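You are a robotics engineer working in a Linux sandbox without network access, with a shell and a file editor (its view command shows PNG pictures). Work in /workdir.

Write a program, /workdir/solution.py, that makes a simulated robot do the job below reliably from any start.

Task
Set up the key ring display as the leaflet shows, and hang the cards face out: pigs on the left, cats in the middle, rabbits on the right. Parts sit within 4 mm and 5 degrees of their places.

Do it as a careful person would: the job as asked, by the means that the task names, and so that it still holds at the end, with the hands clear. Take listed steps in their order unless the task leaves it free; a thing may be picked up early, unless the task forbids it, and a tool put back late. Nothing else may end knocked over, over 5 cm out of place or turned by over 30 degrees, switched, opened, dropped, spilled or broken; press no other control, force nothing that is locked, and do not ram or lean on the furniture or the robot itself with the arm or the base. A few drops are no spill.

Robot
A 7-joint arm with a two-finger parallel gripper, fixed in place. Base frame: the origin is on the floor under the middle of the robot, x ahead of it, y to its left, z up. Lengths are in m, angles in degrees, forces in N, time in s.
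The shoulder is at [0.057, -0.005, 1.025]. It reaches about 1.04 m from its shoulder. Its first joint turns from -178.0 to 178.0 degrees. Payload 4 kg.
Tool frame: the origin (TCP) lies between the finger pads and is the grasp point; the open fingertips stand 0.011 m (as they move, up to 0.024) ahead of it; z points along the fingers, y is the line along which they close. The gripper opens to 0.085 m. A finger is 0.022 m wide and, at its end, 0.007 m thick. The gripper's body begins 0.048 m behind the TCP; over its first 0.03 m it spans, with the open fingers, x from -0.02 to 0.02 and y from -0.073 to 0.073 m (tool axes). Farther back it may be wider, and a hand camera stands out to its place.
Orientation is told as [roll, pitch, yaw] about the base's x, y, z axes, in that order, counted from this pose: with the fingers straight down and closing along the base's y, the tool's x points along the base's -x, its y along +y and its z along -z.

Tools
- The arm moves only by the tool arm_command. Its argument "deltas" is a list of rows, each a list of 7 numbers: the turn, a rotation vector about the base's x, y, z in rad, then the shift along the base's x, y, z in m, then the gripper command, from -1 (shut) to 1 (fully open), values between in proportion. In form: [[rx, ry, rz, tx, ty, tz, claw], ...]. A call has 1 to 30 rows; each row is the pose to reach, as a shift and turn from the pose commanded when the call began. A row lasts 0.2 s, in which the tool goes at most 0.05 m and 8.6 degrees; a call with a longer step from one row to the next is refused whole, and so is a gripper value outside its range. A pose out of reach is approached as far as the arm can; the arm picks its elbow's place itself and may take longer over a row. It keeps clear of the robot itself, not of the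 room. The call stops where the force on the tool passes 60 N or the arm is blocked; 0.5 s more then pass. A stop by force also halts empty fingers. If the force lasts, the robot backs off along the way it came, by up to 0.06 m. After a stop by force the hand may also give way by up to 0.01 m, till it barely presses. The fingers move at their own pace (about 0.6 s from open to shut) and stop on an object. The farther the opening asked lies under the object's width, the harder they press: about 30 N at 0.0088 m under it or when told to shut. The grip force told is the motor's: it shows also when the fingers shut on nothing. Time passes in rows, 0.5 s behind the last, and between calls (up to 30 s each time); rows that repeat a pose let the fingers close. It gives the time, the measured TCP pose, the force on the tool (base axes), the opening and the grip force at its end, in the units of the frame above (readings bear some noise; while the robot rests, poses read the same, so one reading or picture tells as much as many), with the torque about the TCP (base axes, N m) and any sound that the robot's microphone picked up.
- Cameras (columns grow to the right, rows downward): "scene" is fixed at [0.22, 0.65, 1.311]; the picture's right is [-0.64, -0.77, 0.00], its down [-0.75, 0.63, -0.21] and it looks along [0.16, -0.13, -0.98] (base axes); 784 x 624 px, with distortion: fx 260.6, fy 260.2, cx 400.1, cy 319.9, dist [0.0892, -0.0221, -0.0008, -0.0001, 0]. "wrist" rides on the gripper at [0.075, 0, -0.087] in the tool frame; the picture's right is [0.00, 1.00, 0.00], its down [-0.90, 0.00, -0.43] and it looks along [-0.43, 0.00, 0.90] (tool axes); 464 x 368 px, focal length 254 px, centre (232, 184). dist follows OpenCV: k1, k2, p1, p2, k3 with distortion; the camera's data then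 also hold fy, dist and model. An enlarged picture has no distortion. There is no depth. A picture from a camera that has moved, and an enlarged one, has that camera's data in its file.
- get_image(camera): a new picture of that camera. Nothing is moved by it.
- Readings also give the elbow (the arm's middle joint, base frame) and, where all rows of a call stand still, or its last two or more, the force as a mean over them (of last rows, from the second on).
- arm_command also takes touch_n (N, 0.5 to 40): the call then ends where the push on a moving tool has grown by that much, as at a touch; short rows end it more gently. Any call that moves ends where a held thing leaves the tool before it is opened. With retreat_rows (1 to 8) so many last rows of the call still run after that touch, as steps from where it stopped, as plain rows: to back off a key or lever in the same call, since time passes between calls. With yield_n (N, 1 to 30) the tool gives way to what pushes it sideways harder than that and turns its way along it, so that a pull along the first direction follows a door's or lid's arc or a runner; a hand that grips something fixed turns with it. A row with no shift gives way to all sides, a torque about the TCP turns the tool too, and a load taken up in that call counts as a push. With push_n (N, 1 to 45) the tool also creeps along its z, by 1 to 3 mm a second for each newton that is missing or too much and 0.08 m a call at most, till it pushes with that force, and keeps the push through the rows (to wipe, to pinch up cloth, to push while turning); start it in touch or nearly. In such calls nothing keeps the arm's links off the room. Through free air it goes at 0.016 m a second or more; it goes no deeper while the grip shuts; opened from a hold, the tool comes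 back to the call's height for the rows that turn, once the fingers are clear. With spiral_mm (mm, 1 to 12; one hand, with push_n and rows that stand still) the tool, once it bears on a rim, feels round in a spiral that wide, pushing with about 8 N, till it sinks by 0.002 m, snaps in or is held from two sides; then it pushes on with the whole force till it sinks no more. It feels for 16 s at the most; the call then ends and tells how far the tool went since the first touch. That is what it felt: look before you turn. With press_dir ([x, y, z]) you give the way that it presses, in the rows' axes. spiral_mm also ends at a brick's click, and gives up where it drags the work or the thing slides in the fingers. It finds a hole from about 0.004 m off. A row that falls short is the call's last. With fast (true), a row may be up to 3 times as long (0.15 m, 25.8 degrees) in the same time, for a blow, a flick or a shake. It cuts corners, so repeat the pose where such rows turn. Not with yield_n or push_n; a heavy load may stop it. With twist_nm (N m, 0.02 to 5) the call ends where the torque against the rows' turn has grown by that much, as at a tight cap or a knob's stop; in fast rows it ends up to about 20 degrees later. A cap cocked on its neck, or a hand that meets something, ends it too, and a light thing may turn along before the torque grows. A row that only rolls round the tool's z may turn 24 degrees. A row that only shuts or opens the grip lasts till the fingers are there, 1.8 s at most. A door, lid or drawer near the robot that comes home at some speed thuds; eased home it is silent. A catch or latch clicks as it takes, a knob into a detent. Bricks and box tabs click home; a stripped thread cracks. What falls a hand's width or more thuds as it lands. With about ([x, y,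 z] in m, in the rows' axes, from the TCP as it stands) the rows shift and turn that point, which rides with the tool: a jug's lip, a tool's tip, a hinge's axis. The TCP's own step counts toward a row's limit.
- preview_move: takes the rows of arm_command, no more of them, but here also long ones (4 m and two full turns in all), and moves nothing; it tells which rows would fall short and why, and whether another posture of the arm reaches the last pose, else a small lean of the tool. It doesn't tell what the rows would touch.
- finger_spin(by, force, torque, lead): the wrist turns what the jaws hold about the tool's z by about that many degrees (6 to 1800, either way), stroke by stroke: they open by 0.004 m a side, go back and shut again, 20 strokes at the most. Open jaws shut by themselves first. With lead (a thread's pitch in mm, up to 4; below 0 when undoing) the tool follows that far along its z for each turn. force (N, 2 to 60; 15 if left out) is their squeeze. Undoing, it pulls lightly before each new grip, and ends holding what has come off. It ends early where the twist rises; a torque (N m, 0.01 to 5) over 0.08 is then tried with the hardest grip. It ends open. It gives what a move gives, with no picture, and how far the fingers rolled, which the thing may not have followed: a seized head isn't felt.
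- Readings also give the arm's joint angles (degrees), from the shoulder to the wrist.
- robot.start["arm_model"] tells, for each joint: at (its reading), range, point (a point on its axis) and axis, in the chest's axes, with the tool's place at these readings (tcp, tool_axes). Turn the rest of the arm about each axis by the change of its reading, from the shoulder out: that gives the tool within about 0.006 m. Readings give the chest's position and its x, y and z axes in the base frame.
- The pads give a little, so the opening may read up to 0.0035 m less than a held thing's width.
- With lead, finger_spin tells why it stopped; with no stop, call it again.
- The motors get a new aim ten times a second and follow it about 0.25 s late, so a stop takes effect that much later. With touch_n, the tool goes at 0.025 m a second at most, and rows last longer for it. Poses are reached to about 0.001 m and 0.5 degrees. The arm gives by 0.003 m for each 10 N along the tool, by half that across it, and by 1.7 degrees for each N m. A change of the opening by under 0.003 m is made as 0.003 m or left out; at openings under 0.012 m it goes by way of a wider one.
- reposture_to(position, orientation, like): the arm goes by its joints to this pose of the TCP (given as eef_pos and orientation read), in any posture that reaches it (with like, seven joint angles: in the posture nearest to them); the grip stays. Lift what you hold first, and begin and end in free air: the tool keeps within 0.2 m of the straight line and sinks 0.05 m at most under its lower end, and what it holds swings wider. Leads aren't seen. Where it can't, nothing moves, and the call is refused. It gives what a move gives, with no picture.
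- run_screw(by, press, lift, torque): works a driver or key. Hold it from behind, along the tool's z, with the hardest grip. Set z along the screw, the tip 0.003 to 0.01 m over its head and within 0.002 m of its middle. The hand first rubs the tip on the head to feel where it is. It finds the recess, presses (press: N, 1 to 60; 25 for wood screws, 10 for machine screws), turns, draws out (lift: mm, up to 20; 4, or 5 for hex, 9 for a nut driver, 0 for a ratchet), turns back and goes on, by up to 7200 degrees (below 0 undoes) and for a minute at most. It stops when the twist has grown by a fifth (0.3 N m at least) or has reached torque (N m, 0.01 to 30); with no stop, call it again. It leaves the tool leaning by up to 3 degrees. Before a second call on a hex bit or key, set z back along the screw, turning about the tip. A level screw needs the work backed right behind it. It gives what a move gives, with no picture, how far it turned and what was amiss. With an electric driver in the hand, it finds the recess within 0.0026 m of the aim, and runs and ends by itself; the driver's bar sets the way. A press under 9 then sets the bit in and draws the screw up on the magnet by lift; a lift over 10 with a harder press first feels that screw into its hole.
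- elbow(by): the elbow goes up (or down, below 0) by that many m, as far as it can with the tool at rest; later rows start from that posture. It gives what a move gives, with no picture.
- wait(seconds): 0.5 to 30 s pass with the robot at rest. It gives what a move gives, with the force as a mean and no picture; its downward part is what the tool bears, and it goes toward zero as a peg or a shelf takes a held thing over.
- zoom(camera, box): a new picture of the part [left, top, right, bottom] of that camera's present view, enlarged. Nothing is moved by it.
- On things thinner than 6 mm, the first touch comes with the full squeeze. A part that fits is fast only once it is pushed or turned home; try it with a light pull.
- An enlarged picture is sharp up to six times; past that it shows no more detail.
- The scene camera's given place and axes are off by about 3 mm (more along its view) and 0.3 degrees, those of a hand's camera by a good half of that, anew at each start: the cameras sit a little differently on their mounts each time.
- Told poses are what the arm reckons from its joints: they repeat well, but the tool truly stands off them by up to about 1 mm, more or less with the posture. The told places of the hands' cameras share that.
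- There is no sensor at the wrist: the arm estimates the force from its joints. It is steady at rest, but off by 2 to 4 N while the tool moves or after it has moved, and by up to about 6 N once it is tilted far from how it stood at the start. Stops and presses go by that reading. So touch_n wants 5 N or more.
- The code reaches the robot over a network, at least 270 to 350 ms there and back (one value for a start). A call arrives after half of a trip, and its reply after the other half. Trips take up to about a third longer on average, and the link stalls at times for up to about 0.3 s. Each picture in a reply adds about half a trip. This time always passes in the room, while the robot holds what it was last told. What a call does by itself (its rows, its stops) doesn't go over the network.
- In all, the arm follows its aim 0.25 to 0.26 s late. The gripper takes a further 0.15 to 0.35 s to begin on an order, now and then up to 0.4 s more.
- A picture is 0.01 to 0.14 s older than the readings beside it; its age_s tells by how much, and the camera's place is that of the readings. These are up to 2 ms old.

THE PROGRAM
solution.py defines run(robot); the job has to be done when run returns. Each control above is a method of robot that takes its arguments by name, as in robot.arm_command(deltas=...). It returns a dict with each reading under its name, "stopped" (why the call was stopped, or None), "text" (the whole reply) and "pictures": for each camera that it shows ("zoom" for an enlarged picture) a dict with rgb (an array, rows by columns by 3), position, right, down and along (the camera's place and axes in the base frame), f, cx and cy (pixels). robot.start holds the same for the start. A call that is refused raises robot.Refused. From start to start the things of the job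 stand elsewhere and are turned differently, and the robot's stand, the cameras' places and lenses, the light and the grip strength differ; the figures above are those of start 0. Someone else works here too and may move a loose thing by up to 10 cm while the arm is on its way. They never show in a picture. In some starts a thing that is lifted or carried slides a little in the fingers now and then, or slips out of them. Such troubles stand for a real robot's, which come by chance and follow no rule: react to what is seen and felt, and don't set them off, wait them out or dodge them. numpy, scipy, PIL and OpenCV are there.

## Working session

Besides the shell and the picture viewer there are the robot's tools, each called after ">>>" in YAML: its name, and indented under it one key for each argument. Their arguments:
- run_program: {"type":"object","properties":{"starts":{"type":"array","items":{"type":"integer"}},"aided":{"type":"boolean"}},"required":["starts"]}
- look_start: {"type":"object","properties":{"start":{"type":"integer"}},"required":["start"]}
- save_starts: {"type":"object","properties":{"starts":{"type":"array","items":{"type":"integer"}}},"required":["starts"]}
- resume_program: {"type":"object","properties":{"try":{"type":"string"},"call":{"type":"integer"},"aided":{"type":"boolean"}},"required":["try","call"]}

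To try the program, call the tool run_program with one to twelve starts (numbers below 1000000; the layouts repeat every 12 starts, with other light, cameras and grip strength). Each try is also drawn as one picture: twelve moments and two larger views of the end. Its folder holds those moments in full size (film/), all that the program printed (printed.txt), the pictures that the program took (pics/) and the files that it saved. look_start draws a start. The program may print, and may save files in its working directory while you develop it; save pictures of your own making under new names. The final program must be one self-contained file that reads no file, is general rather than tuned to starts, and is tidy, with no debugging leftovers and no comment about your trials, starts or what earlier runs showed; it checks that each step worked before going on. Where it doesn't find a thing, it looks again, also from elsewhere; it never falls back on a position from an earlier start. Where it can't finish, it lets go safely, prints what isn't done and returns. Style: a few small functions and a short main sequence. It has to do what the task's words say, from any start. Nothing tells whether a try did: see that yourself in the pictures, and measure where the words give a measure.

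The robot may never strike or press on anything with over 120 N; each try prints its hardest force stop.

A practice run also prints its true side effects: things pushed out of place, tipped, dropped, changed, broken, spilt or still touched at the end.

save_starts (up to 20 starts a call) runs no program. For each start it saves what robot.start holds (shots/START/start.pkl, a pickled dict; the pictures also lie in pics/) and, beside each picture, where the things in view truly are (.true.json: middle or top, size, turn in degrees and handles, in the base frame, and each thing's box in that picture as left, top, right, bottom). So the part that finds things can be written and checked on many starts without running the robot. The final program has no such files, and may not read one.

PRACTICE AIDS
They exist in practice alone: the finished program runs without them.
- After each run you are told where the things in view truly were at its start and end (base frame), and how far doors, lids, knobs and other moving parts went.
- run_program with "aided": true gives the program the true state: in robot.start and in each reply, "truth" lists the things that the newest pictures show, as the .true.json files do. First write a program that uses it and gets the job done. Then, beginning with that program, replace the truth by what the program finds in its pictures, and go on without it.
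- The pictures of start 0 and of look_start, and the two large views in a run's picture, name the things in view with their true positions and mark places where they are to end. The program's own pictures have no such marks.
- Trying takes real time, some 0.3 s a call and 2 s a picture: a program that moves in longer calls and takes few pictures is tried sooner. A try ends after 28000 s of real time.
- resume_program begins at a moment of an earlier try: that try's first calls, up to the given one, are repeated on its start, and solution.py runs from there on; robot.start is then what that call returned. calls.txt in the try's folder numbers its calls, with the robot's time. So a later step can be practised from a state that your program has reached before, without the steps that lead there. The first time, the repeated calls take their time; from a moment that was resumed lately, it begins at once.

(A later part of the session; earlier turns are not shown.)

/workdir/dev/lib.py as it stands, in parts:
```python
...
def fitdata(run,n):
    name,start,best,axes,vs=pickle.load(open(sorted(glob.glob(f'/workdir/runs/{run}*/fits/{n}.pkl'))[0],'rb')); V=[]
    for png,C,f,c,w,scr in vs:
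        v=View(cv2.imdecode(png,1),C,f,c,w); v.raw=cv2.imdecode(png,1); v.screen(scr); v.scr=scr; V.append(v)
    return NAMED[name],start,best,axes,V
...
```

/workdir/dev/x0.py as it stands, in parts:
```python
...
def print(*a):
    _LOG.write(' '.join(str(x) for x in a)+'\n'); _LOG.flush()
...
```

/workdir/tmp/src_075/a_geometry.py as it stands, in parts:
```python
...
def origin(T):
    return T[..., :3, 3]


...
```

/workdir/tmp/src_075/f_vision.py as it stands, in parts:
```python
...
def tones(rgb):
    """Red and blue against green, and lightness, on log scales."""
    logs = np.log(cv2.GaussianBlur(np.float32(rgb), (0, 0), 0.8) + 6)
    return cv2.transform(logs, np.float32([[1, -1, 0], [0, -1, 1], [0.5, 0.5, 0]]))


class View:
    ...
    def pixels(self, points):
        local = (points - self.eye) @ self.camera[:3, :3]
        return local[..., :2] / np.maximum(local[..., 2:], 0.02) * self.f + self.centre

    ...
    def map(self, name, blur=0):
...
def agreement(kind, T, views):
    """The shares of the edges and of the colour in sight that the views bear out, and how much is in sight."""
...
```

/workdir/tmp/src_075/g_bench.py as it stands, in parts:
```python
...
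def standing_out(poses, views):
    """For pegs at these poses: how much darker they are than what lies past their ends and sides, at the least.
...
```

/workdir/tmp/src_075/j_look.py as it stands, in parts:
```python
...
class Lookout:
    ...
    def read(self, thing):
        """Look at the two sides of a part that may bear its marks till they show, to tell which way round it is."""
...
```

```bash
cd /workdir && cat src/f_vision.py && cat dev/lib.py && cat dev/fm.py
```

```text
# ---------------------------------------------------------------- seeing

# Ranges of hue (degrees), saturation and lightness, on log scales in which the bench top is the reference; of how much
# darker a thin thing is than what lies beside it; of the hue without the red that shade adds to it; and of the
# saturation with what glare takes from it.
ANY = (-999, 999)
COLOURS = {
    "pink": [(-18, 45), (0.17, 2), ANY], "yellow": [(-110, -68), ANY, (-1.2, 2), ANY, ANY, (0.42, 3)],
    "blue": [(115, 170), (0.17, 2), ANY], "green": [(-185, -135), (0.15, 2), ANY],
    "white": [ANY, (-1, 0.15), (-0.25, 2)], "grey": [ANY, (-1, 0.24), (-1.2, 2)], "dark": [ANY, ANY, (-5, -0.45)],
    "red wood": [(-99, -25), (0.17, 0.7), ANY, ANY, (-52, 0)], "pale wood": [(-100, -56), (0.1, 0.45), (0.24, 2)],
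    "dark wood": [(-62, 0), (0.15, 2), (-5, -0.2), (0.17, 9)], "lit dark wood": [(-48, 5), (0.08, 2), (-5, -0.1), (0.17, 9)]}
FROM_ABOVE = {"dark wood": "lit dark wood"}    # what tells the top of such a thing from a shadow
SOFTNESS = (3, 0.04, 0.1, 0.1, 3, 0.04)
PLAIN_WOODS = ("red wood", "pale wood")
WHITE_FROM_BENCH = np.array([-0.19, 0.28, 0], np.float32)


def tones(rgb):
    """Red and blue against green, and lightness, on log scales."""
    logs = np.log(cv2.GaussianBlur(np.float32(rgb), (0, 0), 0.8) + 6)
    return cv2.transform(logs, np.float32([[1, -1, 0], [0, -1, 1], [0.5, 0.5, 0]]))


class View:
    """A picture without distortion, its camera, what is known to stand in it, and maps of its edges and colours."""

    def __init__(self, rgb, camera, f, centre, white, hand=NO_BOXES):
        self.rgb, self.camera, self.f, self.centre = cv2.GaussianBlur(np.float32(rgb), (0, 0), 0.7), camera, f, centre
        self.eye, self.size = origin(camera), np.array(rgb.shape[1::-1])
        red, blue, light = cv2.split(tones(rgb) - white)
        darker = cv2.morphologyEx(light, cv2.MORPH_BLACKHAT, np.ones((int(0.04 * f) * 2 + 1,) * 2))
        hue, saturation = np.degrees(np.arctan2(blue, red)), np.hypot(red, blue)
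        glare = np.clip((self.rgb[..., 1] - 244) / 8, 0, 1)
        self.features = hue, saturation, light, darker, hue + 10 * np.clip(light, -0.35, 0.2), saturation * (1 + 0.6 * glare)
        self.maps = {}
        self.depth = np.pad(np.full(self.size[::-1] - 8, np.inf, np.float32), 4)
        self.screen(hand, afresh=False)
        self.past_hand = self.depth.copy()

    def pixels(self, points):
        local = (points - self.eye) @ self.camera[:3, :3]
        return local[..., :2] / np.maximum(local[..., 2:], 0.02) * self.f + self.centre

    def rays(self, pixels):
        return np.append((pixels - self.centre) / self.f, np.ones((len(pixels), 1)), 1) @ self.camera[:3, :3].T

    def screen(self, boxes, afresh=True):
        """Take what lies behind these boxes as out of sight."""
        if afresh:
            self.depth = self.past_hand.copy()
        for body, corners in zip(boxes, self.pixels(apply(boxes, CORNERS))):
            (left, top), (right, bottom) = np.clip([corners.min(0), corners.max(0) + 1], 0, self.size).astype(int)
            part = self.depth[top:bottom, left:right]
            rays = self.rays(np.mgrid[top:bottom, left:right][::-1].reshape(2, -1).T)
            np.minimum(part, entering(self.eye, rays, body[None]).reshape(part.shape) + 2 * MM, part)

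    def spend(self, colour, boxes, left=-0.2):
        """Take this colour within the outlines of these boxes as accounted for, but for what is left."""
        spent = np.zeros(self.depth.shape, np.uint8)
        for corners in self.pixels(apply(boxes, CORNERS)):
            cv2.fillConvexPoly(spent, cv2.convexHull(np.int32(corners.round())), 1)
        np.minimum(self.map(colour), left, out=self.map(colour), where=cv2.dilate(spent, np.ones((5, 5))) > 0)
        self.maps = {key: found for key, found in self.maps.items() if key[0] != colour or not key[1]}

    def edge_map(self):
        """Edge strength from 0 to 1, as a complex number at twice the angle across the edge."""
        light = cv2.blur(self.rgb.mean(2), (7, 7))[..., None] + 40
        gx, gy = (cv2.Sobel(self.rgb, -1, *order, scale=0.125) / light for order in ((1, 0), (0, 1)))
        doubled = ((gx + 1j * gy) ** 2).sum(2)
        return doubled / (np.abs(doubled) + 0.05 ** 2)

    def colour_map(self, colour):
        """From 1, where the colour is, down to -0.6."""
        inside = [np.minimum(feature - low, high - feature) / soft
                  for feature, (low, high), soft in zip(self.features, COLOURS[colour], SOFTNESS)]
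        return np.clip(np.min(inside, 0), -0.6, 1)

    def map(self, name, blur=0):
        if (name, blur) not in self.maps and blur:
            sharp = self.map(name)
            planes = sharp.view(np.float32).reshape(*sharp.shape, -1)
            self.maps[name, blur] = cv2.GaussianBlur(planes, (0, 0), blur).view(sharp.dtype).reshape(sharp.shape)
        elif (name, blur) not in self.maps:
            self.maps[name, blur] = self.edge_map() if name == "edges" else self.colour_map(name)
        return self.maps[name, blur]

    def project(self, poses, points):
        """For the same points at many poses: pixels as complex numbers, their indices, and which are in sight."""
        cameras = np.float32((inv(self.camera) @ poses)[:, :3].transpose(1, 0, 2).reshape(-1, 4))
        x, y, z = (cameras @ np.float32(np.append(points, np.ones((len(points), 1)), 1).T)).reshape(3, len(poses), -1)
        scale = np.float32(self.f) / np.maximum(z, 0.02)
        u, v = x * scale + np.float32(self.centre[0]), y * scale + np.float32(self.centre[1])
        column, row = (np.clip(w + 0.5, 0, int(size) - 1).astype(np.intp) for w, size in zip((u, v), self.size))
        index = row * self.size[0] + column
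        return u + 1j * v, index, (z > 0) & (z < self.depth.take(index))

    def sees(self, shape, T, points):
        """Which of these points of a shape at T are in sight."""
        return self.project(T[None], points)[2][0] & ~hidden(self.eye, apply(T, points), T @ shape.screens)


def showing(shape, eyes):
    """Which edges face each of these eyes, which are given in the shape's own axes."""
    left, right = (eyes @ shape.edges[:, k].T > (shape.edges[:, 0] * shape.edges[:, k]).sum(1) for k in (2, 3))
    return np.where(shape.rounded, left != right, left | right)


def telling(shape, poses):
    """Which spots show their colour at each pose: plain wood looks like the bench, except where it faces up."""
    return (poses[:, 2, :3] @ unit(shape.spots[:, 1]).T > 0.6) | ~np.isin(shape.colours, PLAIN_WOODS)


def match(shape, poses, views, vague):
    """How well colours and edges of the shape agree with the views at each pose, for poses vague by so many m."""
    score = np.zeros(len(poses))
    area, radius = norm(shape.spots[:, 1], axis=1).sum(), norm(shape.edges[:, 0], axis=1).max()
    outline = norm(shape.edges[:, 1], axis=1) @ np.where(shape.rounded, 0.12, 1)
    for view in views:
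        local = apply(inv(view.camera), origin(poses))
        bounds = np.stack([-view.centre, view.size - view.centre]) / view.f * local[:, None, 2:]
        near = (np.abs(local[:, :2] - bounds.mean(1)) < np.ptp(bounds, axis=1) / 2 + 1.3 * radius).all(1)
        if not near.any():
            continue
        T = poses[near]
        eyes = ((view.eye - origin(T))[:, None] @ T[:, :3, :3])[:, 0]
        distance = norm(eyes, axis=1)
        blur = 2 ** int(np.clip(np.round(np.log2(vague * view.f / np.median(distance))), 0, 4))
        _, index, seen = view.project(T, shape.spots[:, 0])
        seen = (seen & telling(shape, T)) * np.maximum(eyes @ shape.spots[:, 1].T - np.prod(shape.spots, 1).sum(1), 0)
        for colour in sorted(set(shape.colours)):
            these = shape.colours == colour
            found = (view.map(colour.lstrip("-"), blur // 2).take(index[:, these]) * seen[:, these]).sum(1)
            score[near] += found / distance / area * (-3 if colour[0] == "-" else 3)
        shown = showing(shape, eyes)
        rows = np.flatnonzero(shown.any(0))
        middles, index, seen = view.project(T, shape.edges[rows, 0])
        along = view.project(T, shape.edges[rows, 0] + shape.edges[rows, 1] / 10)[0] - middles
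        found = -(view.map("edges", blur).take(index) * along.conj() ** 2).real / (np.abs(along) + 1e-6)
        score[near] += (found * (seen & shown[:, rows])).sum(1) * distance / view.f * 25 * blur ** 0.6 / outline
    return score


def climb(shape, starts, views, spread, axes=np.eye(3), rounds=8, crowd=56):
    """From each start, the best matching pose within about spread (a step), by the cross-entropy method."""
    best, root = np.zeros((len(starts), 1, 6)), np.tile(np.eye(6), (len(starts), 1, 1))
    middle = best
    for vague in np.geomspace(max(spread[3:].max() / 2, 0.7 * MM), 0.5 * MM, rounds):
        steps = np.concatenate([best, middle + rng.normal(size=(len(starts), crowd, 6)) @ root], 1)
        poses = nudged(starts[:, None], steps * spread, axes)
        score = match(shape, poses.reshape(-1, 4, 4), views, vague).reshape(len(starts), -1) - 0.004 * (steps ** 2).sum(2)
        elite = np.take_along_axis(steps, np.argsort(-score)[:, :crowd // 7, None], 1)
        away, best, middle = elite - middle, elite[:, :1], elite.mean(1, keepdims=True)
        scatter = 0.75 * np.swapaxes(away, 1, 2) @ away / away.shape[1] + 0.2 * np.swapaxes(root, 1, 2) @ root
        root = np.swapaxes(np.linalg.cholesky(scatter), 1, 2)
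    return nudged(starts, best[:, 0] * spread, axes), score.max(1)


def edge_misses(shape, T, view, reach):
    """For the edges in sight: middles, directions across them in the picture, how far off the picture's nearest
    edge within reach (m) is, in pixels and in reaches, how strong that edge is, and their lengths in pixels."""
    shown = showing(shape, apply(inv(T), view.eye[None]))[0] & view.sees(shape, T, shape.edges[:, 0])
    middles, extents = apply(T, shape.edges[shown, 0]), shape.edges[shown, 1] @ T[:3, :3].T
    pixels = view.pixels(middles)
    along = (view.pixels(middles + extents / 10) - pixels) * 10
    across, reach = unit(along[:, ::-1] * [1, -1]), max(reach * view.f / norm(view.eye - origin(T)), 1.2)
    if not shown.any():
        return middles, across, *np.zeros((4, 0))
    offsets = np.arange(-np.ceil(1.5 * reach) - 1, np.ceil(1.5 * reach) + 1.1, 0.5)
    grid = np.float32(pixels[:, None] + across[:, None] * offsets[:, None])
    profile = sum(cv2.remap(view.rgb, grid + np.float32(k * unit(along)[:, None]), None, cv2.INTER_LINEAR,
                            borderMode=cv2.BORDER_REPLICATE) for k in (-1.5, 0, 1.5)) / 3
    slope = norm(profile[:, 2:] - profile[:, :-2], axis=2)
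    strength = 1 - 1 / (1 + (slope / (profile[:, 1:-1].mean(2) + 40) / 0.03) ** 2)
    before, here, after = slope[:, :-2], slope[:, 1:-1], slope[:, 2:]
    peaks = (here >= before) * (here > after) * strength[:, 1:-1]
    pick = np.arange(len(peaks)), (peaks * here ** 0.5 * np.exp(-(offsets[2:-2] / reach) ** 2)).argmax(1)
    fine = 0.25 * (after - before)[pick] / np.maximum((2 * here - before - after)[pick], 1e-6)
    off = offsets[2:-2][pick[1]] + np.clip(fine, -0.5, 0.5)
    return middles, across, off, off / reach, peaks[pick], norm(along, axis=1)


def refine(shape, T, prior, views, spread, axes=np.eye(3)):
    """T moved onto the edges in the views, and held near prior as far as spread says. Each 10 mm of edge is
    trusted to half a pixel and 0.12 mm."""
    for reach in np.array([1.5, 1, 0.7, 0.5, 0.4, 0.4]) * MM:
        from_prior = (step_between(prior, T).reshape(2, 3) @ axes).ravel()
        rows, misses = [np.diag(1 / spread)], [-from_prior / spread]
        for view in views:
            middles, across, off, share, strength, length = edge_misses(shape, T, view, reach)
            moved = apply(nudged(T, np.eye(6) * 1e-5, axes) @ inv(T), middles)
            slopes = ((view.pixels(moved) - view.pixels(middles)) * across).sum(2).T / 1e-5
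            per_mm = view.f * MM / norm(middles - view.eye, axis=1)
            weight = np.sqrt(strength * length / per_mm / 10 / (1 + (share / 0.4) ** 2)) / np.hypot(0.5, 0.12 * per_mm)
            rows.append(slopes * weight[:, None])
            misses.append(off * weight)
        T = nudged(T, np.linalg.lstsq(np.concatenate(rows), np.concatenate(misses), rcond=None)[0], axes)
    return T


def agreement(kind, T, views):
    """The shares of the edges and of the colour in sight that the views bear out, and how much is in sight."""
    shape, edges, colours = kind.shape, np.array([0, 1e-6]), np.array([0, 1e-10])
    middles, areas = np.swapaxes(shape.spots[(shape.colours == kind.colour) & telling(shape, T[None])[0]], 0, 1)
    for view in views:
        _, _, _, share, strength, length = edge_misses(shape, T, view, 0.6 * MM)
        edges += length @ (strength * np.exp(-share ** 2)), length.sum()
        seen = np.maximum((unit(apply(inv(T), view.eye[None]) - middles) * areas).sum(1), 0) * view.sees(shape, T, middles)
        colours += seen @ (view.map(kind.colour).take(view.project(T[None], middles)[1][0]) > 0), seen.sum()
    return np.array([edges[0] / edges[1], colours[0] / colours[1], colours[1] / (norm(areas, axis=1).sum() + 1e-8)])


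def darkness(view, poses, outline, outward):
    """For each pose: how much darker the view is just within an outline (in mm) than just outside it."""
    inside, outside = (view.features[2].take(view.project(poses, (outline + s * outward) * MM)[1]) for s in (-0.7, 0.7))
    return np.minimum(outside - inside, 0.6).mean(1)


def leeway(tilt, yaw, across, up):
    """A spread: degrees about the level axes and the upright one, mm along them."""
    return np.concatenate([np.radians([tilt, tilt, yaw]), np.array([across, across, up]) * MM])


def slack(kind, mm):
    """The spread within which no corner of a thing on the bench moves by much more than so many mm."""
    angle = np.degrees(mm * MM / norm(kind.shape.edges[:, 0], axis=1).max())
    return leeway(angle, 1.5 * angle, mm, mm / 2)


def best_fit(kind, starts, views, spread, axes=np.eye(3), searching=True):
    """The pose near one of the starts that matches the views best, and how far they bear it out."""
    starts = np.reshape(starts, (-1, 4, 4))
    found, score = climb(kind.shape, starts, views, spread, axes) if searching else (starts, np.zeros(len(starts)))
    found = np.array([refine(kind.shape, found[k], starts[k], views, spread, axes) for k in np.argsort(-score)[:4]])
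    best = found[match(kind.shape, found, views, 0.5 * MM).argmax()]
    shares = agreement(kind, best, views)
    FITLOG(kind, starts[0], best, views, shares, (shares > kind.least).all(), axes)
    return best, shares


def slid(kind, T, views):
    """T, or a pose along the length of a long thing that matches clearly better: its long edges fit there as well."""
    sizes = norm(kind.shape.boxes[0, :3, :3], axis=0)
    if sizes.max() < 0.1:
        return T
    slides = np.arange(-50, 51) * 2 * MM
    poses = T @ shift(slides[:, None] * np.eye(3)[sizes.argmax()])
    scores = match(kind.shape, poses, views, MM)
    return T if scores.max() < 1.03 * scores[np.abs(slides) < 5 * MM].max() else poses[scores.argmax()]


def fit(kind, starts, views, spread):
    """The best fit, or None if the views don't show such a thing there."""
    best, shares = best_fit(kind, starts, views, spread)
    if (better := slid(kind, best, views) if kind.lies else best) is not best:
        best, shares = best_fit(kind, better, views, spread)
    return best if (shares > kind.least).all() else None


def track(thing, kind, views, spreads, axes=np.eye(3), enough=0.78):
    """Set a thing's pose by these views: on the nearest edges, or within the first spread, unless a wider one
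    matches clearly better. Gives how far its farthest corner has moved."""
    before, fits = thing.corners, []
    for count, spread in zip((1, 4, 5, 8), (spreads[0], *spreads)):
        starts = nudged(thing.pose, rng.normal(size=(count, 6)) * (spread - spreads[0]) * 0.7, axes)
        found, (edges, colour, _) = best_fit(kind, starts, views, spread, axes, count > 1)
        if edges > min(kind.least[0], 0.42) and colour > kind.least[1] - 0.38:
            fits.append((edges - min(0.4 * (1 - edges), 0.12) * (spread is not spreads[0]), found))
        if fits and max(fits, key=itemgetter(0))[0] > (enough if count > 1 else max(enough, 0.8)):
            break
    if not fits:
        raise Trouble(f"the {kind.shape.name} is not where it was thought to be")
    thing.pose = max(fits, key=itemgetter(0))[1]
    return norm(thing.corners - before, axis=1).max()


def settled(kind, T):
    """T, set exactly upright or flat where that moves no part of a thing of this kind by much."""
    axes = T[:3, 2:3].T if len(kind.same) > 1 else T[:3, :3].T
    up = max(np.concatenate([axes, -axes]), key=lambda axis: axis[2])
    flat = nudged(T, np.append(np.cross(up, Z), np.zeros(3)))
    moved = norm(Thing(kind, flat).corners - Thing(kind, T).corners, axis=1).max()
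    return T if kind in CARDS or moved > 3.5 * MM else flat


def in_sight(thing, views):
    """The thing's kind without what is hidden of it, so that no fit gains by drawing it out of its place."""
    shape = copy.copy(thing.kind.shape)
    edges, spots = (np.any([view.sees(shape, thing.pose, rows[:, 0]) for view in views], 0)
                    for rows in (shape.edges, shape.spots))
    lengths = norm(shape.edges[:, 1], axis=1)
    if lengths @ edges < min(0.2, 0.12 * lengths.sum()):
        raise Hidden(f"the {shape.name} is hidden")
    shape.edges, shape.rounded = shape.edges[edges], shape.rounded[edges]
    if spots.any():
        shape.spots, shape.colours = shape.spots[spots], shape.colours[spots]
    return replace(thing.kind, shape=shape)


def refit(thing, views, mm):
    """Track a thing that stands or lies within about so many mm of where it was."""
    wide, thing.pose = slack(thing.kind, mm), settled(thing.kind, thing.pose)
    steady = thing.kind not in CARDS and np.abs(thing.pose[2, :3]).max() > 0.9999
    close = np.minimum(wide, leeway(0.3, 90, 99, 0.7) if steady else leeway(3, 90, 99, 99))
    return track(thing, in_sight(thing, views), views, [close, *(np.minimum(k * wide, leeway(6, 90, 99, 99)) for k in (2, 4))])

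import sys,glob,json,pickle,time
sys.path.insert(0,'/workdir/dev')
for f in sorted(glob.glob('/workdir/src/*.py')): exec(compile(open(f).read(),f,'exec'))
np.set_printoptions(linewidth=200,suppress=True,precision=2)
def fileview(f,white=np.float32([-0.02,-0.01,4.9]),corr=EYE):
    j=json.load(open(f[:-4]+'.json')); return picview(dict(j,rgb=cv2.imread(f)[...,::-1]),white,corr)
def picview(j,white=np.float32([-0.02,-0.01,4.9]),corr=EYE):
    C=facing(j['along'],j['right'],j['position'])@corr
    v=View(j['rgb'],C,j['f'],np.array([j['cx'],j['cy']])-0.5,white); v.raw=j['rgb']; return v
def draw(v,items,k=1,screens=NO_BOXES):
    im=cv2.resize(np.ascontiguousarray(np.uint8(getattr(v,'raw',v.rgb))[...,::-1]),None,fx=k,fy=k,interpolation=cv2.INTER_CUBIC)
    for s,T in items:
        m=apply(T,s.edges[:,0]); e=s.edges[:,1]@T[:3,:3].T; e=unit(e)*np.minimum(norm(e,axis=1),0.008)[:,None]
        ok=showing(s,apply(inv(T),v.eye[None]))[0]&~hidden(v.eye,m,np.concatenate([screens,T@s.screens]))
        for a,b in zip((v.pixels(m-e/4)[ok]+0.5)*k-0.5,(v.pixels(m+e/4)[ok]+0.5)*k-0.5):
            if abs(a).max()<5000: cv2.line(im,tuple(np.int32(a*16)),tuple(np.int32(b*16)),(255,0,0) if 'blue' not in s.name else (0,0,255),1,cv2.LINE_AA,4)
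    return im
def rect(v,T,xr,yr,n=460):
    """plane z=0 of T, mm ranges, with ticks"""
    s=max(xr[1]-xr[0],yr[1]-yr[0])/n
    x,y=np.meshgrid(xr[0]+s*np.arange(n),yr[1]-s*np.arange(n))
    p=v.pixels(apply(T,np.stack([x,y,0*x],-1).reshape(-1,3)*MM)).reshape(n,n,2)
    im=cv2.remap(np.ascontiguousarray(v.raw[...,::-1]),np.float32(p),None,cv2.INTER_CUBIC)
    g=[t for t in (2,5,10,20,50,100,200) if t/s>=36][0]
    for t in np.arange(-400,400,g):
        u=int(round((t-xr[0])/s)); w=int(round((yr[1]-t)/s))
        if 0<=u<n: im[::3,u]=(255,0,0); cv2.putText(im,str(t),(u+1,10),0,0.35,(255,255,0),1)
        if 0<=w<n: im[w,::3]=(255,0,0); cv2.putText(im,str(t),(1,w-1),0,0.35,(255,255,0),1)
    return im
def mont(I,cols,out='/workdir/tmp/a.png'):
    h=max(i.shape[0] for i in I); w=max(i.shape[1] for i in I)
    I=[cv2.copyMakeBorder(i,0,h-i.shape[0]+2,0,w-i.shape[1]+2,0) for i in I]
    while len(I)%cols: I.append(np.zeros_like(I[0]))
    cv2.imwrite(out,np.vstack([np.hstack(I[i:i+cols]) for i in range(0,len(I),cols)]))
from data import load,stitch
def toolof(r): return pose(Rotation.from_euler("xyz", r["orientation"], degrees=True).as_matrix()@FLIP,r['eef_pos'])
def pads_(width,a=1.5,b=6.6,c=3.3):
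    s=Shape('pads',1.5); w=width/2/MM; tip=fingertip(width)/MM-c
    for g in (-1,1):
        s.line([(11,g*(w+a),tip-32),(11,g*(w+a),tip-2)],X).line([(11,g*w,tip),(11,g*(w+b-0.5),tip)],X,weight=3).line([(11,g*(w+b),tip-2),(11,g*(w+b),tip-32)],X)
        s.face(np.array([11,g*(w+4),tip-16])*MM,Y*2*MM,Z*15*MM,'grey')
    return s
def calib(o,**k):
    tl=[t for ts,r in o['survey'] for t in ts[::2]]; white=np.float32(np.median(np.concatenate([tones(t['rgb'])[::4,::4].reshape(-1,3) for t in tl]),0)+WHITE_FROM_BENCH)
    ts,r=o['fing'][0]; T=toolof(r); V=[picview(t,white) for t in ts]; s=pads_(r['width'],**k); sp=leeway(0.01,0.01,3,3)
    P=climb(s,np.array([T]*3),V,sp); P=P[0][P[1].argmax()]; P=refine(s,P,T,V,sp)
    return white,shift(-origin(inv(T)@P)@LENS[:3,:3])
LOGS=[]
LENS = facing([-0.43, 0, 0.903], Y, [0.075, 0, -0.087])
def FITLOG(kind,start,best,views,shares,ok,axes): LOGS.append((kind and kind.shape.name,shares,ok))
NAMED={q.shape.name:q for q in [LEAFLET,PLINTH,HEADER,*CARDS,FINIAL,PANEL,POST,PEG,*PACKING]}
def benchof(k):
    th,F=pickle.load(open(f'/workdir/tmp/bench{k}.pkl','rb')); B=Bench(F); B.things=[Thing(NAMED[n],P) for n,P in th]; return B
def LOG(*a): LOGS.append(a)
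def stitched(tiles,white,corr):
    im=np.float32(tiles[0]['rgb']); W=np.zeros((608,928,3),np.float32); N=np.zeros((608,928,1),np.float32)
    ramp=np.minimum(np.minimum(np.arange(368)+1,368-np.arange(368)),120)[:,None,None]
    for t in tiles:
        u=int(round(464-t['cx'])); v=int(round(368-t['cy'])); W[v:v+368,u:u+464]+=t['rgb']*ramp; N[v:v+368,u:u+464]+=ramp
    return picview(dict(tiles[0],rgb=W/N),white,corr)
def survey_views(o):
    white,corr=calib(o); V=[]
    for tiles,r in o['survey']:
        v=stitched(tiles,white,corr); v.screen(toolof(r)@hand_boxes(0.085)[:7]); V.append(v)
    return V
def plan_view(B,extra=[]):
    im=np.full((230,400,3),255,np.uint8)
    def px(p): q=apply(inv(B.frame),p)[:,:2]/MM; return np.int32(np.stack([q[:,0]*0.38+200,140-q[:,1]*0.38],1))
    col={'pink':(180,120,255),'yellow':(0,200,255),'blue':(255,120,0),'green':(0,160,0),'white':(0,0,0),'red wood':(40,70,160)}
    for b,c in [(B.frame@BOARD,(200,200,200))]+[(b,col.get(t.kind.colour,(120,170,190))) for t in B.things for b in t.boxes]+extra:
        cv2.polylines(im,[cv2.convexHull(px(apply(b,CORNERS)))],True,c,1)
    P=B.one(PLINTH).pose; cv2.line(im,*px(apply(P,np.array([[-.08,-.052,0],[.08,-.052,0]]))).tolist(),(0,0,255),2)
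    return im
class FakeArm(Arm):
    def __init__(self): pass
def state(run,call):
    st=pickle.load(open(glob.glob(f'/workdir/runs/{run}*/state/{call}.pkl')[0],'rb')); arm=FakeArm()
    e=Lookout.__new__(Lookout); e.arm,e.surveys=arm,1; e.camera=HandCamera.__new__(HandCamera); vars(e.camera).update(st['cam'],arm=arm)
    e.bench=b=Bench(st['frame']); b.things=[Thing(NAMED[n],*P) for n,*P in st['things']]; b.placed={STEPS[s]:b.things[t] for s,t in st['placed'].items()}
    arm.asked,arm.hold,arm.held=st['asked'],st['hold'],None if st['held'] is None else b.things[st['held']]
    arm.joints,arm.tool,arm.width=st['joints'],st['tool'],st['armwidth']; arm.brink=b.frame@at(y=-110); h=Handler(e); h.width=st['width']; return h
def fitdata(run,n):
    name,start,best,axes,vs=pickle.load(open(sorted(glob.glob(f'/workdir/runs/{run}*/fits/{n}.pkl'))[0],'rb')); V=[]
    for png,C,f,c,w,scr in vs:
        v=View(cv2.imdecode(png,1),C,f,c,w); v.raw=cv2.imdecode(png,1); v.screen(scr); v.scr=scr; V.append(v)
    return NAMED[name],start,best,axes,V
def bf(B,T): L=inv(B.frame)@T; return '%s x%s z%s'%((origin(L)/MM).round(1),L[:3,0],L[:3,2])
def same_cam(v,ref,xr,yr):
    """v resampled into ref's intrinsics (same camera pose assumed), cropped"""
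    x,y=np.meshgrid(np.arange(*xr),np.arange(*yr)); p=(np.stack([x,y],-1)-ref.centre)/ref.f*v.f+v.centre
    return cv2.remap(np.ascontiguousarray(v.raw[...,::-1]),np.float32(p),None,cv2.INTER_CUBIC)
def toolat(run,call):
    import re
    for l in open(glob.glob(f'/workdir/runs/{run}*/moves.txt')[0]):
        if l.split()[0]==str(call):
            a=[np.array(x.split(),float) for x in re.findall(r'\[([^\]]*)\]',l.split(' q ')[0])]
            return toolof(dict(eef_pos=a[-2]*MM,orientation=a[-1]))
def wides(run,h,first,last):
    """the wide views taken between these calls"""
    import os
    d=sorted(glob.glob(f'/workdir/runs/{run}*'))[0]; zs=[int(l.split()[0]) for l in open(d+'/calls.txt') if 'zoom' in l]
    fs=sorted(glob.glob(d+'/pics/*zoom.json'),key=lambda f:int(os.path.basename(f).split('_')[0])); F=dict(zip(zs[-len(fs):],fs)); V=[]
    for c in F:
        if first<=c<=last and c-1 not in F and all(c+k in F for k in range(4)):
            P=[dict(json.load(open(F[c+k])),rgb=cv2.imread(F[c+k][:-5]+'.png')[...,::-1]) for k in range(4)]
            if len({p['f'] for p in P})==1:
                it=iter(P); h.camera.zoom=lambda *a: next(it); p=h.camera.wide_picture(); v=h.camera.view(p,h.arm.screens()); v.raw=np.uint8(p['rgb']); V.append(v)
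    return V
"""python dev/fm.py RUN n n n .. -> tmp/a.png montage of fit overlays"""
import sys,glob,cv2,numpy as np
d=glob.glob(f'/workdir/runs/{sys.argv[1]}*')[0]; I=[]
k=float(sys.argv[2][1:]) if sys.argv[2][0]=='x' else 0.75
for n in sys.argv[2:]:
    if n[0]=='x': continue
    im=cv2.imread(f'{d}/fits/{n}.jpg')
    for u in range(0,im.shape[1],464):
        t=cv2.resize(im[:,u:u+464],None,fx=k,fy=k,interpolation=cv2.INTER_AREA); cv2.putText(t,n,(3,14),0,0.5,(0,0,255),2); I.append(t)
c=min(len(I),int(1400//I[0].shape[1])); r=-(-len(I)//c); c=-(-len(I)//r)
while len(I)%c: I.append(np.zeros_like(I[0]))
cv2.imwrite('/workdir/tmp/a.png',np.vstack([np.hstack(I[i:i+c]) for i in range(0,len(I),c)]))
```

```bash
cd /workdir && export OMP_NUM_THREADS=1 OPENBLAS_NUM_THREADS=1 && grep -n "fit#\(20[2-8]\|25[2-7]\|28[3-6]\|264\|496\) " runs/075_start61/log.txt | head -30; python dev/fm.py 075_start61 204 205 206 252 284 285
```

```text
300:466 748s fit#202 plinth [0.83 0.4] [0.4 -0.3 0.1] [0.2 0 0.2] ERR [1.1 0.8 -0.7]
301:467 750s fit#203 panel [0.89 0] [0.6 -0.8 -0.3] [1.8 0.7 -0.2] ERR [1.2 1.8 -0.7]
303:472 773s fit#204 peg [0.52 0.96] [0 0 -0.5] [-0.4 -0.3 -0.8] ERR [1.9 4.7 3.2]
304:472 774s fit#205 peg [0.48 0.98] [79.6 27.4 158.2] [-0.9 1 -3.6] ERR [1.4 4.7 -0.4]
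305:472 774s fit#206 peg [0.54 0.86] [0 0 -0.1] [-0.2 0.1 0] ERR [1.6 4.7 3.2]
306:472 774s fit#207 peg [0.55 0.98] [0 0 -0.3] [0 -0.1 -0.1] ERR [2 4.7 3.1]
309:486 833s fit#208 peg [0.53 0.88] [0 0 0.4] [0.4 0 0.5] ERR [-4.5 216.1 -22]
372:605 1100s fit#252 peg [0.54 0.97] [0 0 0.5] [-0.3 -0.4 0.2] ERR [0.9 5.8 -11.3]
373:605 1102s fit#253 peg [0.53 0.97] [1.7 0.3 1.7] [-0.3 -0.3 0.7] ERR [0.9 5.7 -11.2]
374:605 1102s fit#254 peg [0.57 0.88] [-0.1 0 0.1] [-0.1 -0.2 0.1] ERR [1 5.5 -11.1]
375:605 1102s fit#255 peg [0.54 1] [0 0 -0.1] [-0.1 0.1 -0.1] ERR [0.7 5.8 -11.3]
376:605 1102s fit#256 peg [0.57 0.95] [-0.1 0 0] [-0.1 -0.3 0.2] ERR [1 5.4 -11]
377:605 1102s fit#257 peg [0.55 1] [0 0 0] [-0.1 0.2 -0.1] ERR [0.7 5.8 -11.2]
391:644 1249s fit#264 peg [0.55 0.98] [0 0 -0.4] [0 -0.3 -1.8] ERR [-1.5 2.3 -8.5]
415:697 1374s fit#283 peg [0.86 0.84] [0.1 0 0] [0 0 0.1] ERR [0.6 0.2 0.3]
417:703 1387s fit#284 peg [0.66 0.7] [0 0 -0.9] [0.2 0.2 1.2] ERR [0.5 0 -1]
418:703 1387s fit#285 peg [0.68 0.7] [-4.1 -58 -168.7] [0.8 -0.9 -0.3] ERR [0.3 -0.5 0.8]
421:730 1467s fit#286 peg [0.48 0.91] [0 0 0] [-0.4 0 -0.9] ERR [52.7 28.9 -28.3]
759:1305 2501s fit#496 peg [0.53 0.92] [0 0 1] [0.2 -0.3 0.2] ERR [3.2 -4.8 0.2]
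```

View /workdir/tmp/a.png

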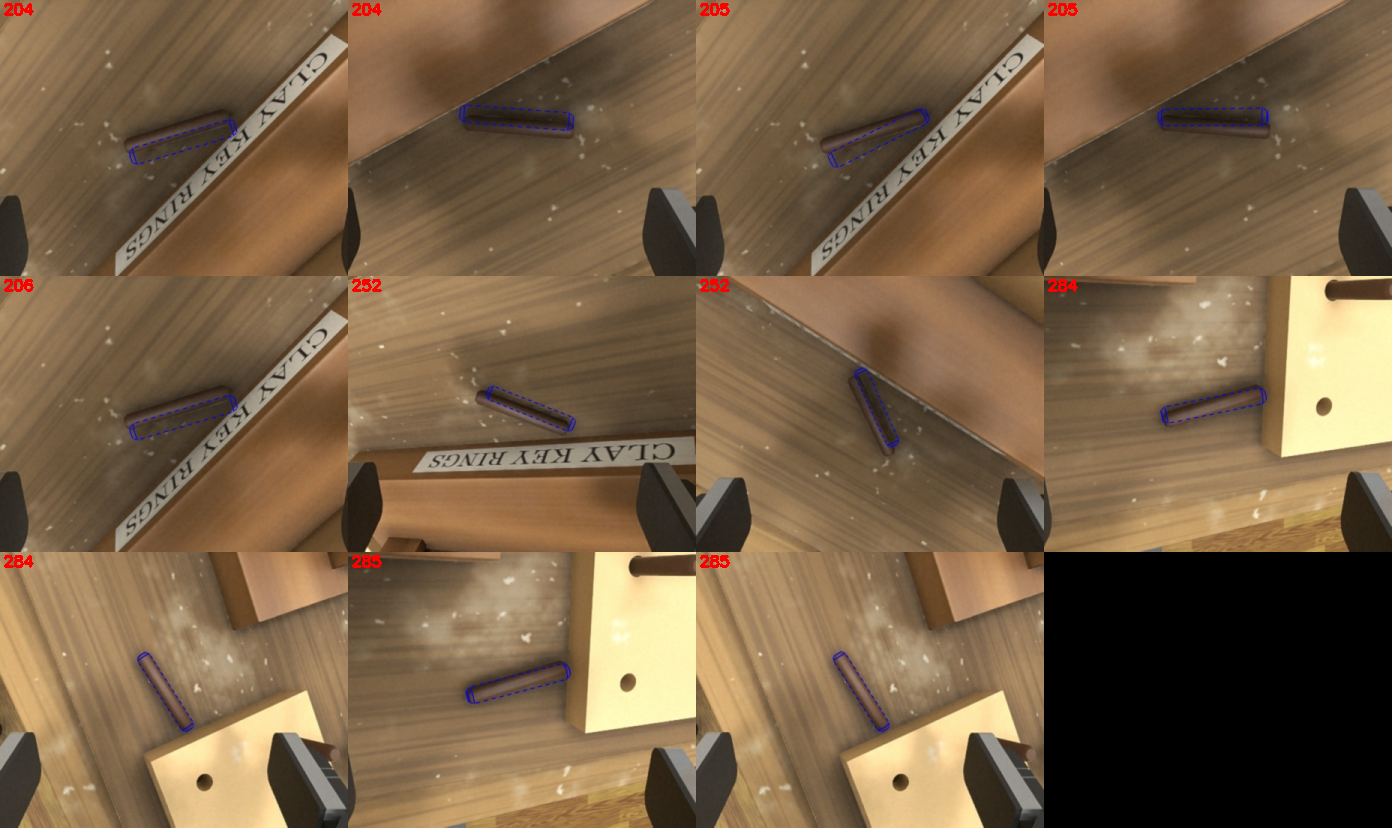

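```bash
cd /workdir && export OMP_NUM_THREADS=1 OPENBLAS_NUM_THREADS=1 && cat > tmp/pg.py <<'E'
exec(open('/workdir/dev/lib.py').read())
I=[]
for run,n in [('075_start61',204),('075_start61',252),('075_start61',284),('075_start61',496),('075_start64',393),('075_start64',462)]:
    kind,start,best,axes,V=fitdata(run,n)
    for v in V[:2]:
        c=v.pixels(origin(best)[None])[0].astype(int)
        def crop(a):
            a=cv2.copyMakeBorder(a,100,100,100,100,0)
            return a[c[1]+10:c[1]+190,c[0]+10:c[0]+190]
        t=tones(v.raw); red=t[...,0]; blue=t[...,1]
        def g(a,lo,hi): return cv2.applyColorMap(np.uint8(np.clip((a-lo)/(hi-lo),0,1)*255),cv2.COLORMAP_VIRIDIS)
        hue,sat,light,darker,h2,s2=v.features
        I.append(np.vstack([crop(np.ascontiguousarray(v.raw[...,::-1])),crop(g(hue,-100,20)),crop(g(sat*np.cos(np.radians(hue)),-0.1,0.4)),crop(g(v.map('dark wood'),-.6,1)),crop(g(v.map('lit dark wood'),-.6,1))]))
    print(run,n,standing_out(best[None],V),agreement(kind,best,V))
cv2.imwrite('tmp/a.png',cv2.resize(np.hstack(I),None,fx=0.72,fy=0.72,interpolation=cv2.INTER_AREA))
E
python tmp/pg.py; grep -n "PEG\b" src/e_kit.py src/d_shapes.py; sed -n 1,107p src/d_shapes.py
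```

```text
075_start61 204 [0.15] [0.52 0.96 0.61]
075_start61 252 [0.25] [0.54 0.97 0.6 ]
075_start61 284 [0.] [0.66 0.7  0.6 ]
075_start61 496 [0.] [0.53 0.92 0.6 ]
075_start64 393 [-0.04] [0.69 0.78 0.6 ]
075_start64 462 [-0.05] [0.7  0.85 0.61]
src/e_kit.py:114:PEG = Kind(peg(), "dark wood", 6, [FRONT], same=products(HALF_TURNS[:2], SPINS), least=(0.5, 0.15, 0.01))
src/e_kit.py:128:KINDS = [RACK, CARD_BLOCK, PEG_BLOCK, LEAFLET, PLINTH, HEADER, *CARDS, FINIAL, PANEL, POST, PEG]
src/e_kit.py:138:         PEG: (PEG_BLOCK, at(*np.transpose(PEG_HOLES), 31), 14), FINIAL: (PEG_BLOCK, at(*np.transpose(PEG_HOLES), 31), 10),
# ---------------------------------------------------------------- shapes

class Shape:
    """What a thing looks like and the room it takes, built up from pieces given in mm."""

    def __init__(self, name, grain):
        self.name, self.grain = name, grain * MM
        self.edges = np.zeros((0, 4, 3))    # middle, extent, normals of the faces on its two sides
        self.rounded = np.zeros(0, bool)    # such an edge shows only on the outline
        self.spots = np.zeros((0, 2, 3))    # middle, normal times area
        self.colours = np.zeros(0, "U12")
        self.boxes = self.screens = NO_BOXES

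    def edge(self, first, last, left, right, rounded=False, weight=1):
        count = int(np.ceil(norm(last - first) / self.grain))
        step = (last - first) / count
        rows = [[first + (i + 0.5) * step, weight * step, left, right] for i in range(count)]
        self.edges, self.rounded = np.concatenate([self.edges, rows]), np.append(self.rounded, [rounded] * count)

    def paint(self, middles, areas, colour):
        self.spots = np.concatenate([self.spots, np.stack(np.broadcast_arrays(middles, areas), 1)])
        self.colours = np.append(self.colours, [colour] * len(middles))

    def face(self, middle, u, v, colour, weight=1):
        """Paint the rectangle middle +- u +- v, which faces along u x v."""
        counts = [int(np.ceil(norm(side) / self.grain)) for side in (u, v)]
        grid = np.array(list(itertools.product(*[(2 * np.arange(n) + 1) / n - 1 for n in counts])))
        self.paint(middle + grid @ np.array([u, v]), 4 * weight * np.cross(u, v) / len(grid), colour)

    def solid(self, *boxes, screen=True):
        self.boxes = np.concatenate([self.boxes, boxes])
        return self.screened(*boxes) if screen else self

    def screened(self, *boxes):
        self.screens = np.concatenate([self.screens, boxes])
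        return self

    def bare(self, region):
        """Take the paint off within a box."""
        kept = np.abs(apply(inv(region), self.spots[:, 0])).max(1) > 1
        self.spots, self.colours = self.spots[kept], self.colours[kept]
        return self

    def block(self, body, colour, ends=1):
        """A box, whose short edges count ends times."""
        middle, sides = origin(body), body[:3, :3].T
        for u, v, w in (np.roll(sides, k, 0) for k in range(3)):
            for s, t in itertools.product((-1, 1), repeat=2):
                self.edge(middle + s * v + t * w - u, middle + s * v + t * w + u, unit(s * v), unit(t * w),
                          weight=ends if norm(u) < 0.016 else 1)
            for s in (-1, 1):
                self.face(middle + s * w, s * u, v, colour)
        return self.solid(body)

    def line(self, points, normal, weight=1):
        points = np.array(points) * MM
        for first, last in zip(points, points[1:]):
            self.edge(first, last, normal, normal, weight=weight)
        return self

    def mark(self, place, width, height, colour=None, round=False, weight=1):
        """An outline in the xy plane of place, such as a label or the rim of a hole, and the colour within it."""
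        angles = np.radians(np.arange(0, 361, 22.5) if round else np.arange(45, 406, 90))
        rim = np.stack([width * np.cos(angles), height * np.sin(angles), 0 * angles], 1) * (0.51 if round else 0.7071)
        self.line(apply(place, rim * MM) / MM, place[:3, 2], weight)
        if colour:
            self.bare(place @ box(width, height, 1))
            half = MM * (0.35 if round else 0.5)
            self.face(origin(place), place[:3, 0] * width * half, place[:3, 1] * height * half, colour, weight)
        return self

    def turned(self, profile, colour, rounded=False):
        """A body turned about z; its profile lists radius and height from the bottom up."""
        profile = np.array(profile) * MM
        slopes = unit(np.diff(profile, axis=0))[:, ::-1] * [1, -1]

        def around(point, degrees):
            return np.array([point[0] * np.cos(np.radians(degrees)), point[0] * np.sin(np.radians(degrees)), point[1]])

        for angle, (i, slope) in itertools.product(range(0, 360, 20), enumerate(slopes)):
            low, high = profile[i], profile[i + 1]
            self.edge(around(low, angle), around(high, angle), around(slope, angle - 10), around(slope, angle + 10), True)
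            if i:
                self.edge(around(low, angle - 10), around(low, angle + 10), around(slopes[i - 1], angle),
                          around(slope, angle), rounded, 1 if rounded else 2)
            if angle % 60 == 0:
                count = int(np.ceil(norm(high - low) / self.grain / 2))
                middles = [around(low + (high - low) * (k + 0.5) / count, angle + 20 * k) for k in range(count)]
                area = norm(high - low) * (low[0] + high[0]) * np.pi / 6 / count
                self.paint(np.array(middles), area * np.array([around(slope, angle + 20 * k) for k in range(count)]), colour)
        return self


def joined(*pieces):
    """One shape out of (shape, pose) pairs."""
    whole = Shape(pieces[0][0].name, 0)
    for shape, T in pieces:
        for name in ("edges", "spots"):
            rows = getattr(shape, name) @ T[:3, :3].T
            rows[:, 0] += origin(T)
            setattr(whole, name, np.concatenate([getattr(whole, name), rows]))
        whole.rounded, whole.colours = np.append(whole.rounded, shape.rounded), np.append(whole.colours, shape.colours)
        whole.boxes = np.concatenate([whole.boxes, T @ shape.boxes])
        whole.screens = np.concatenate([whole.screens, T @ shape.screens])
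    return whole
```

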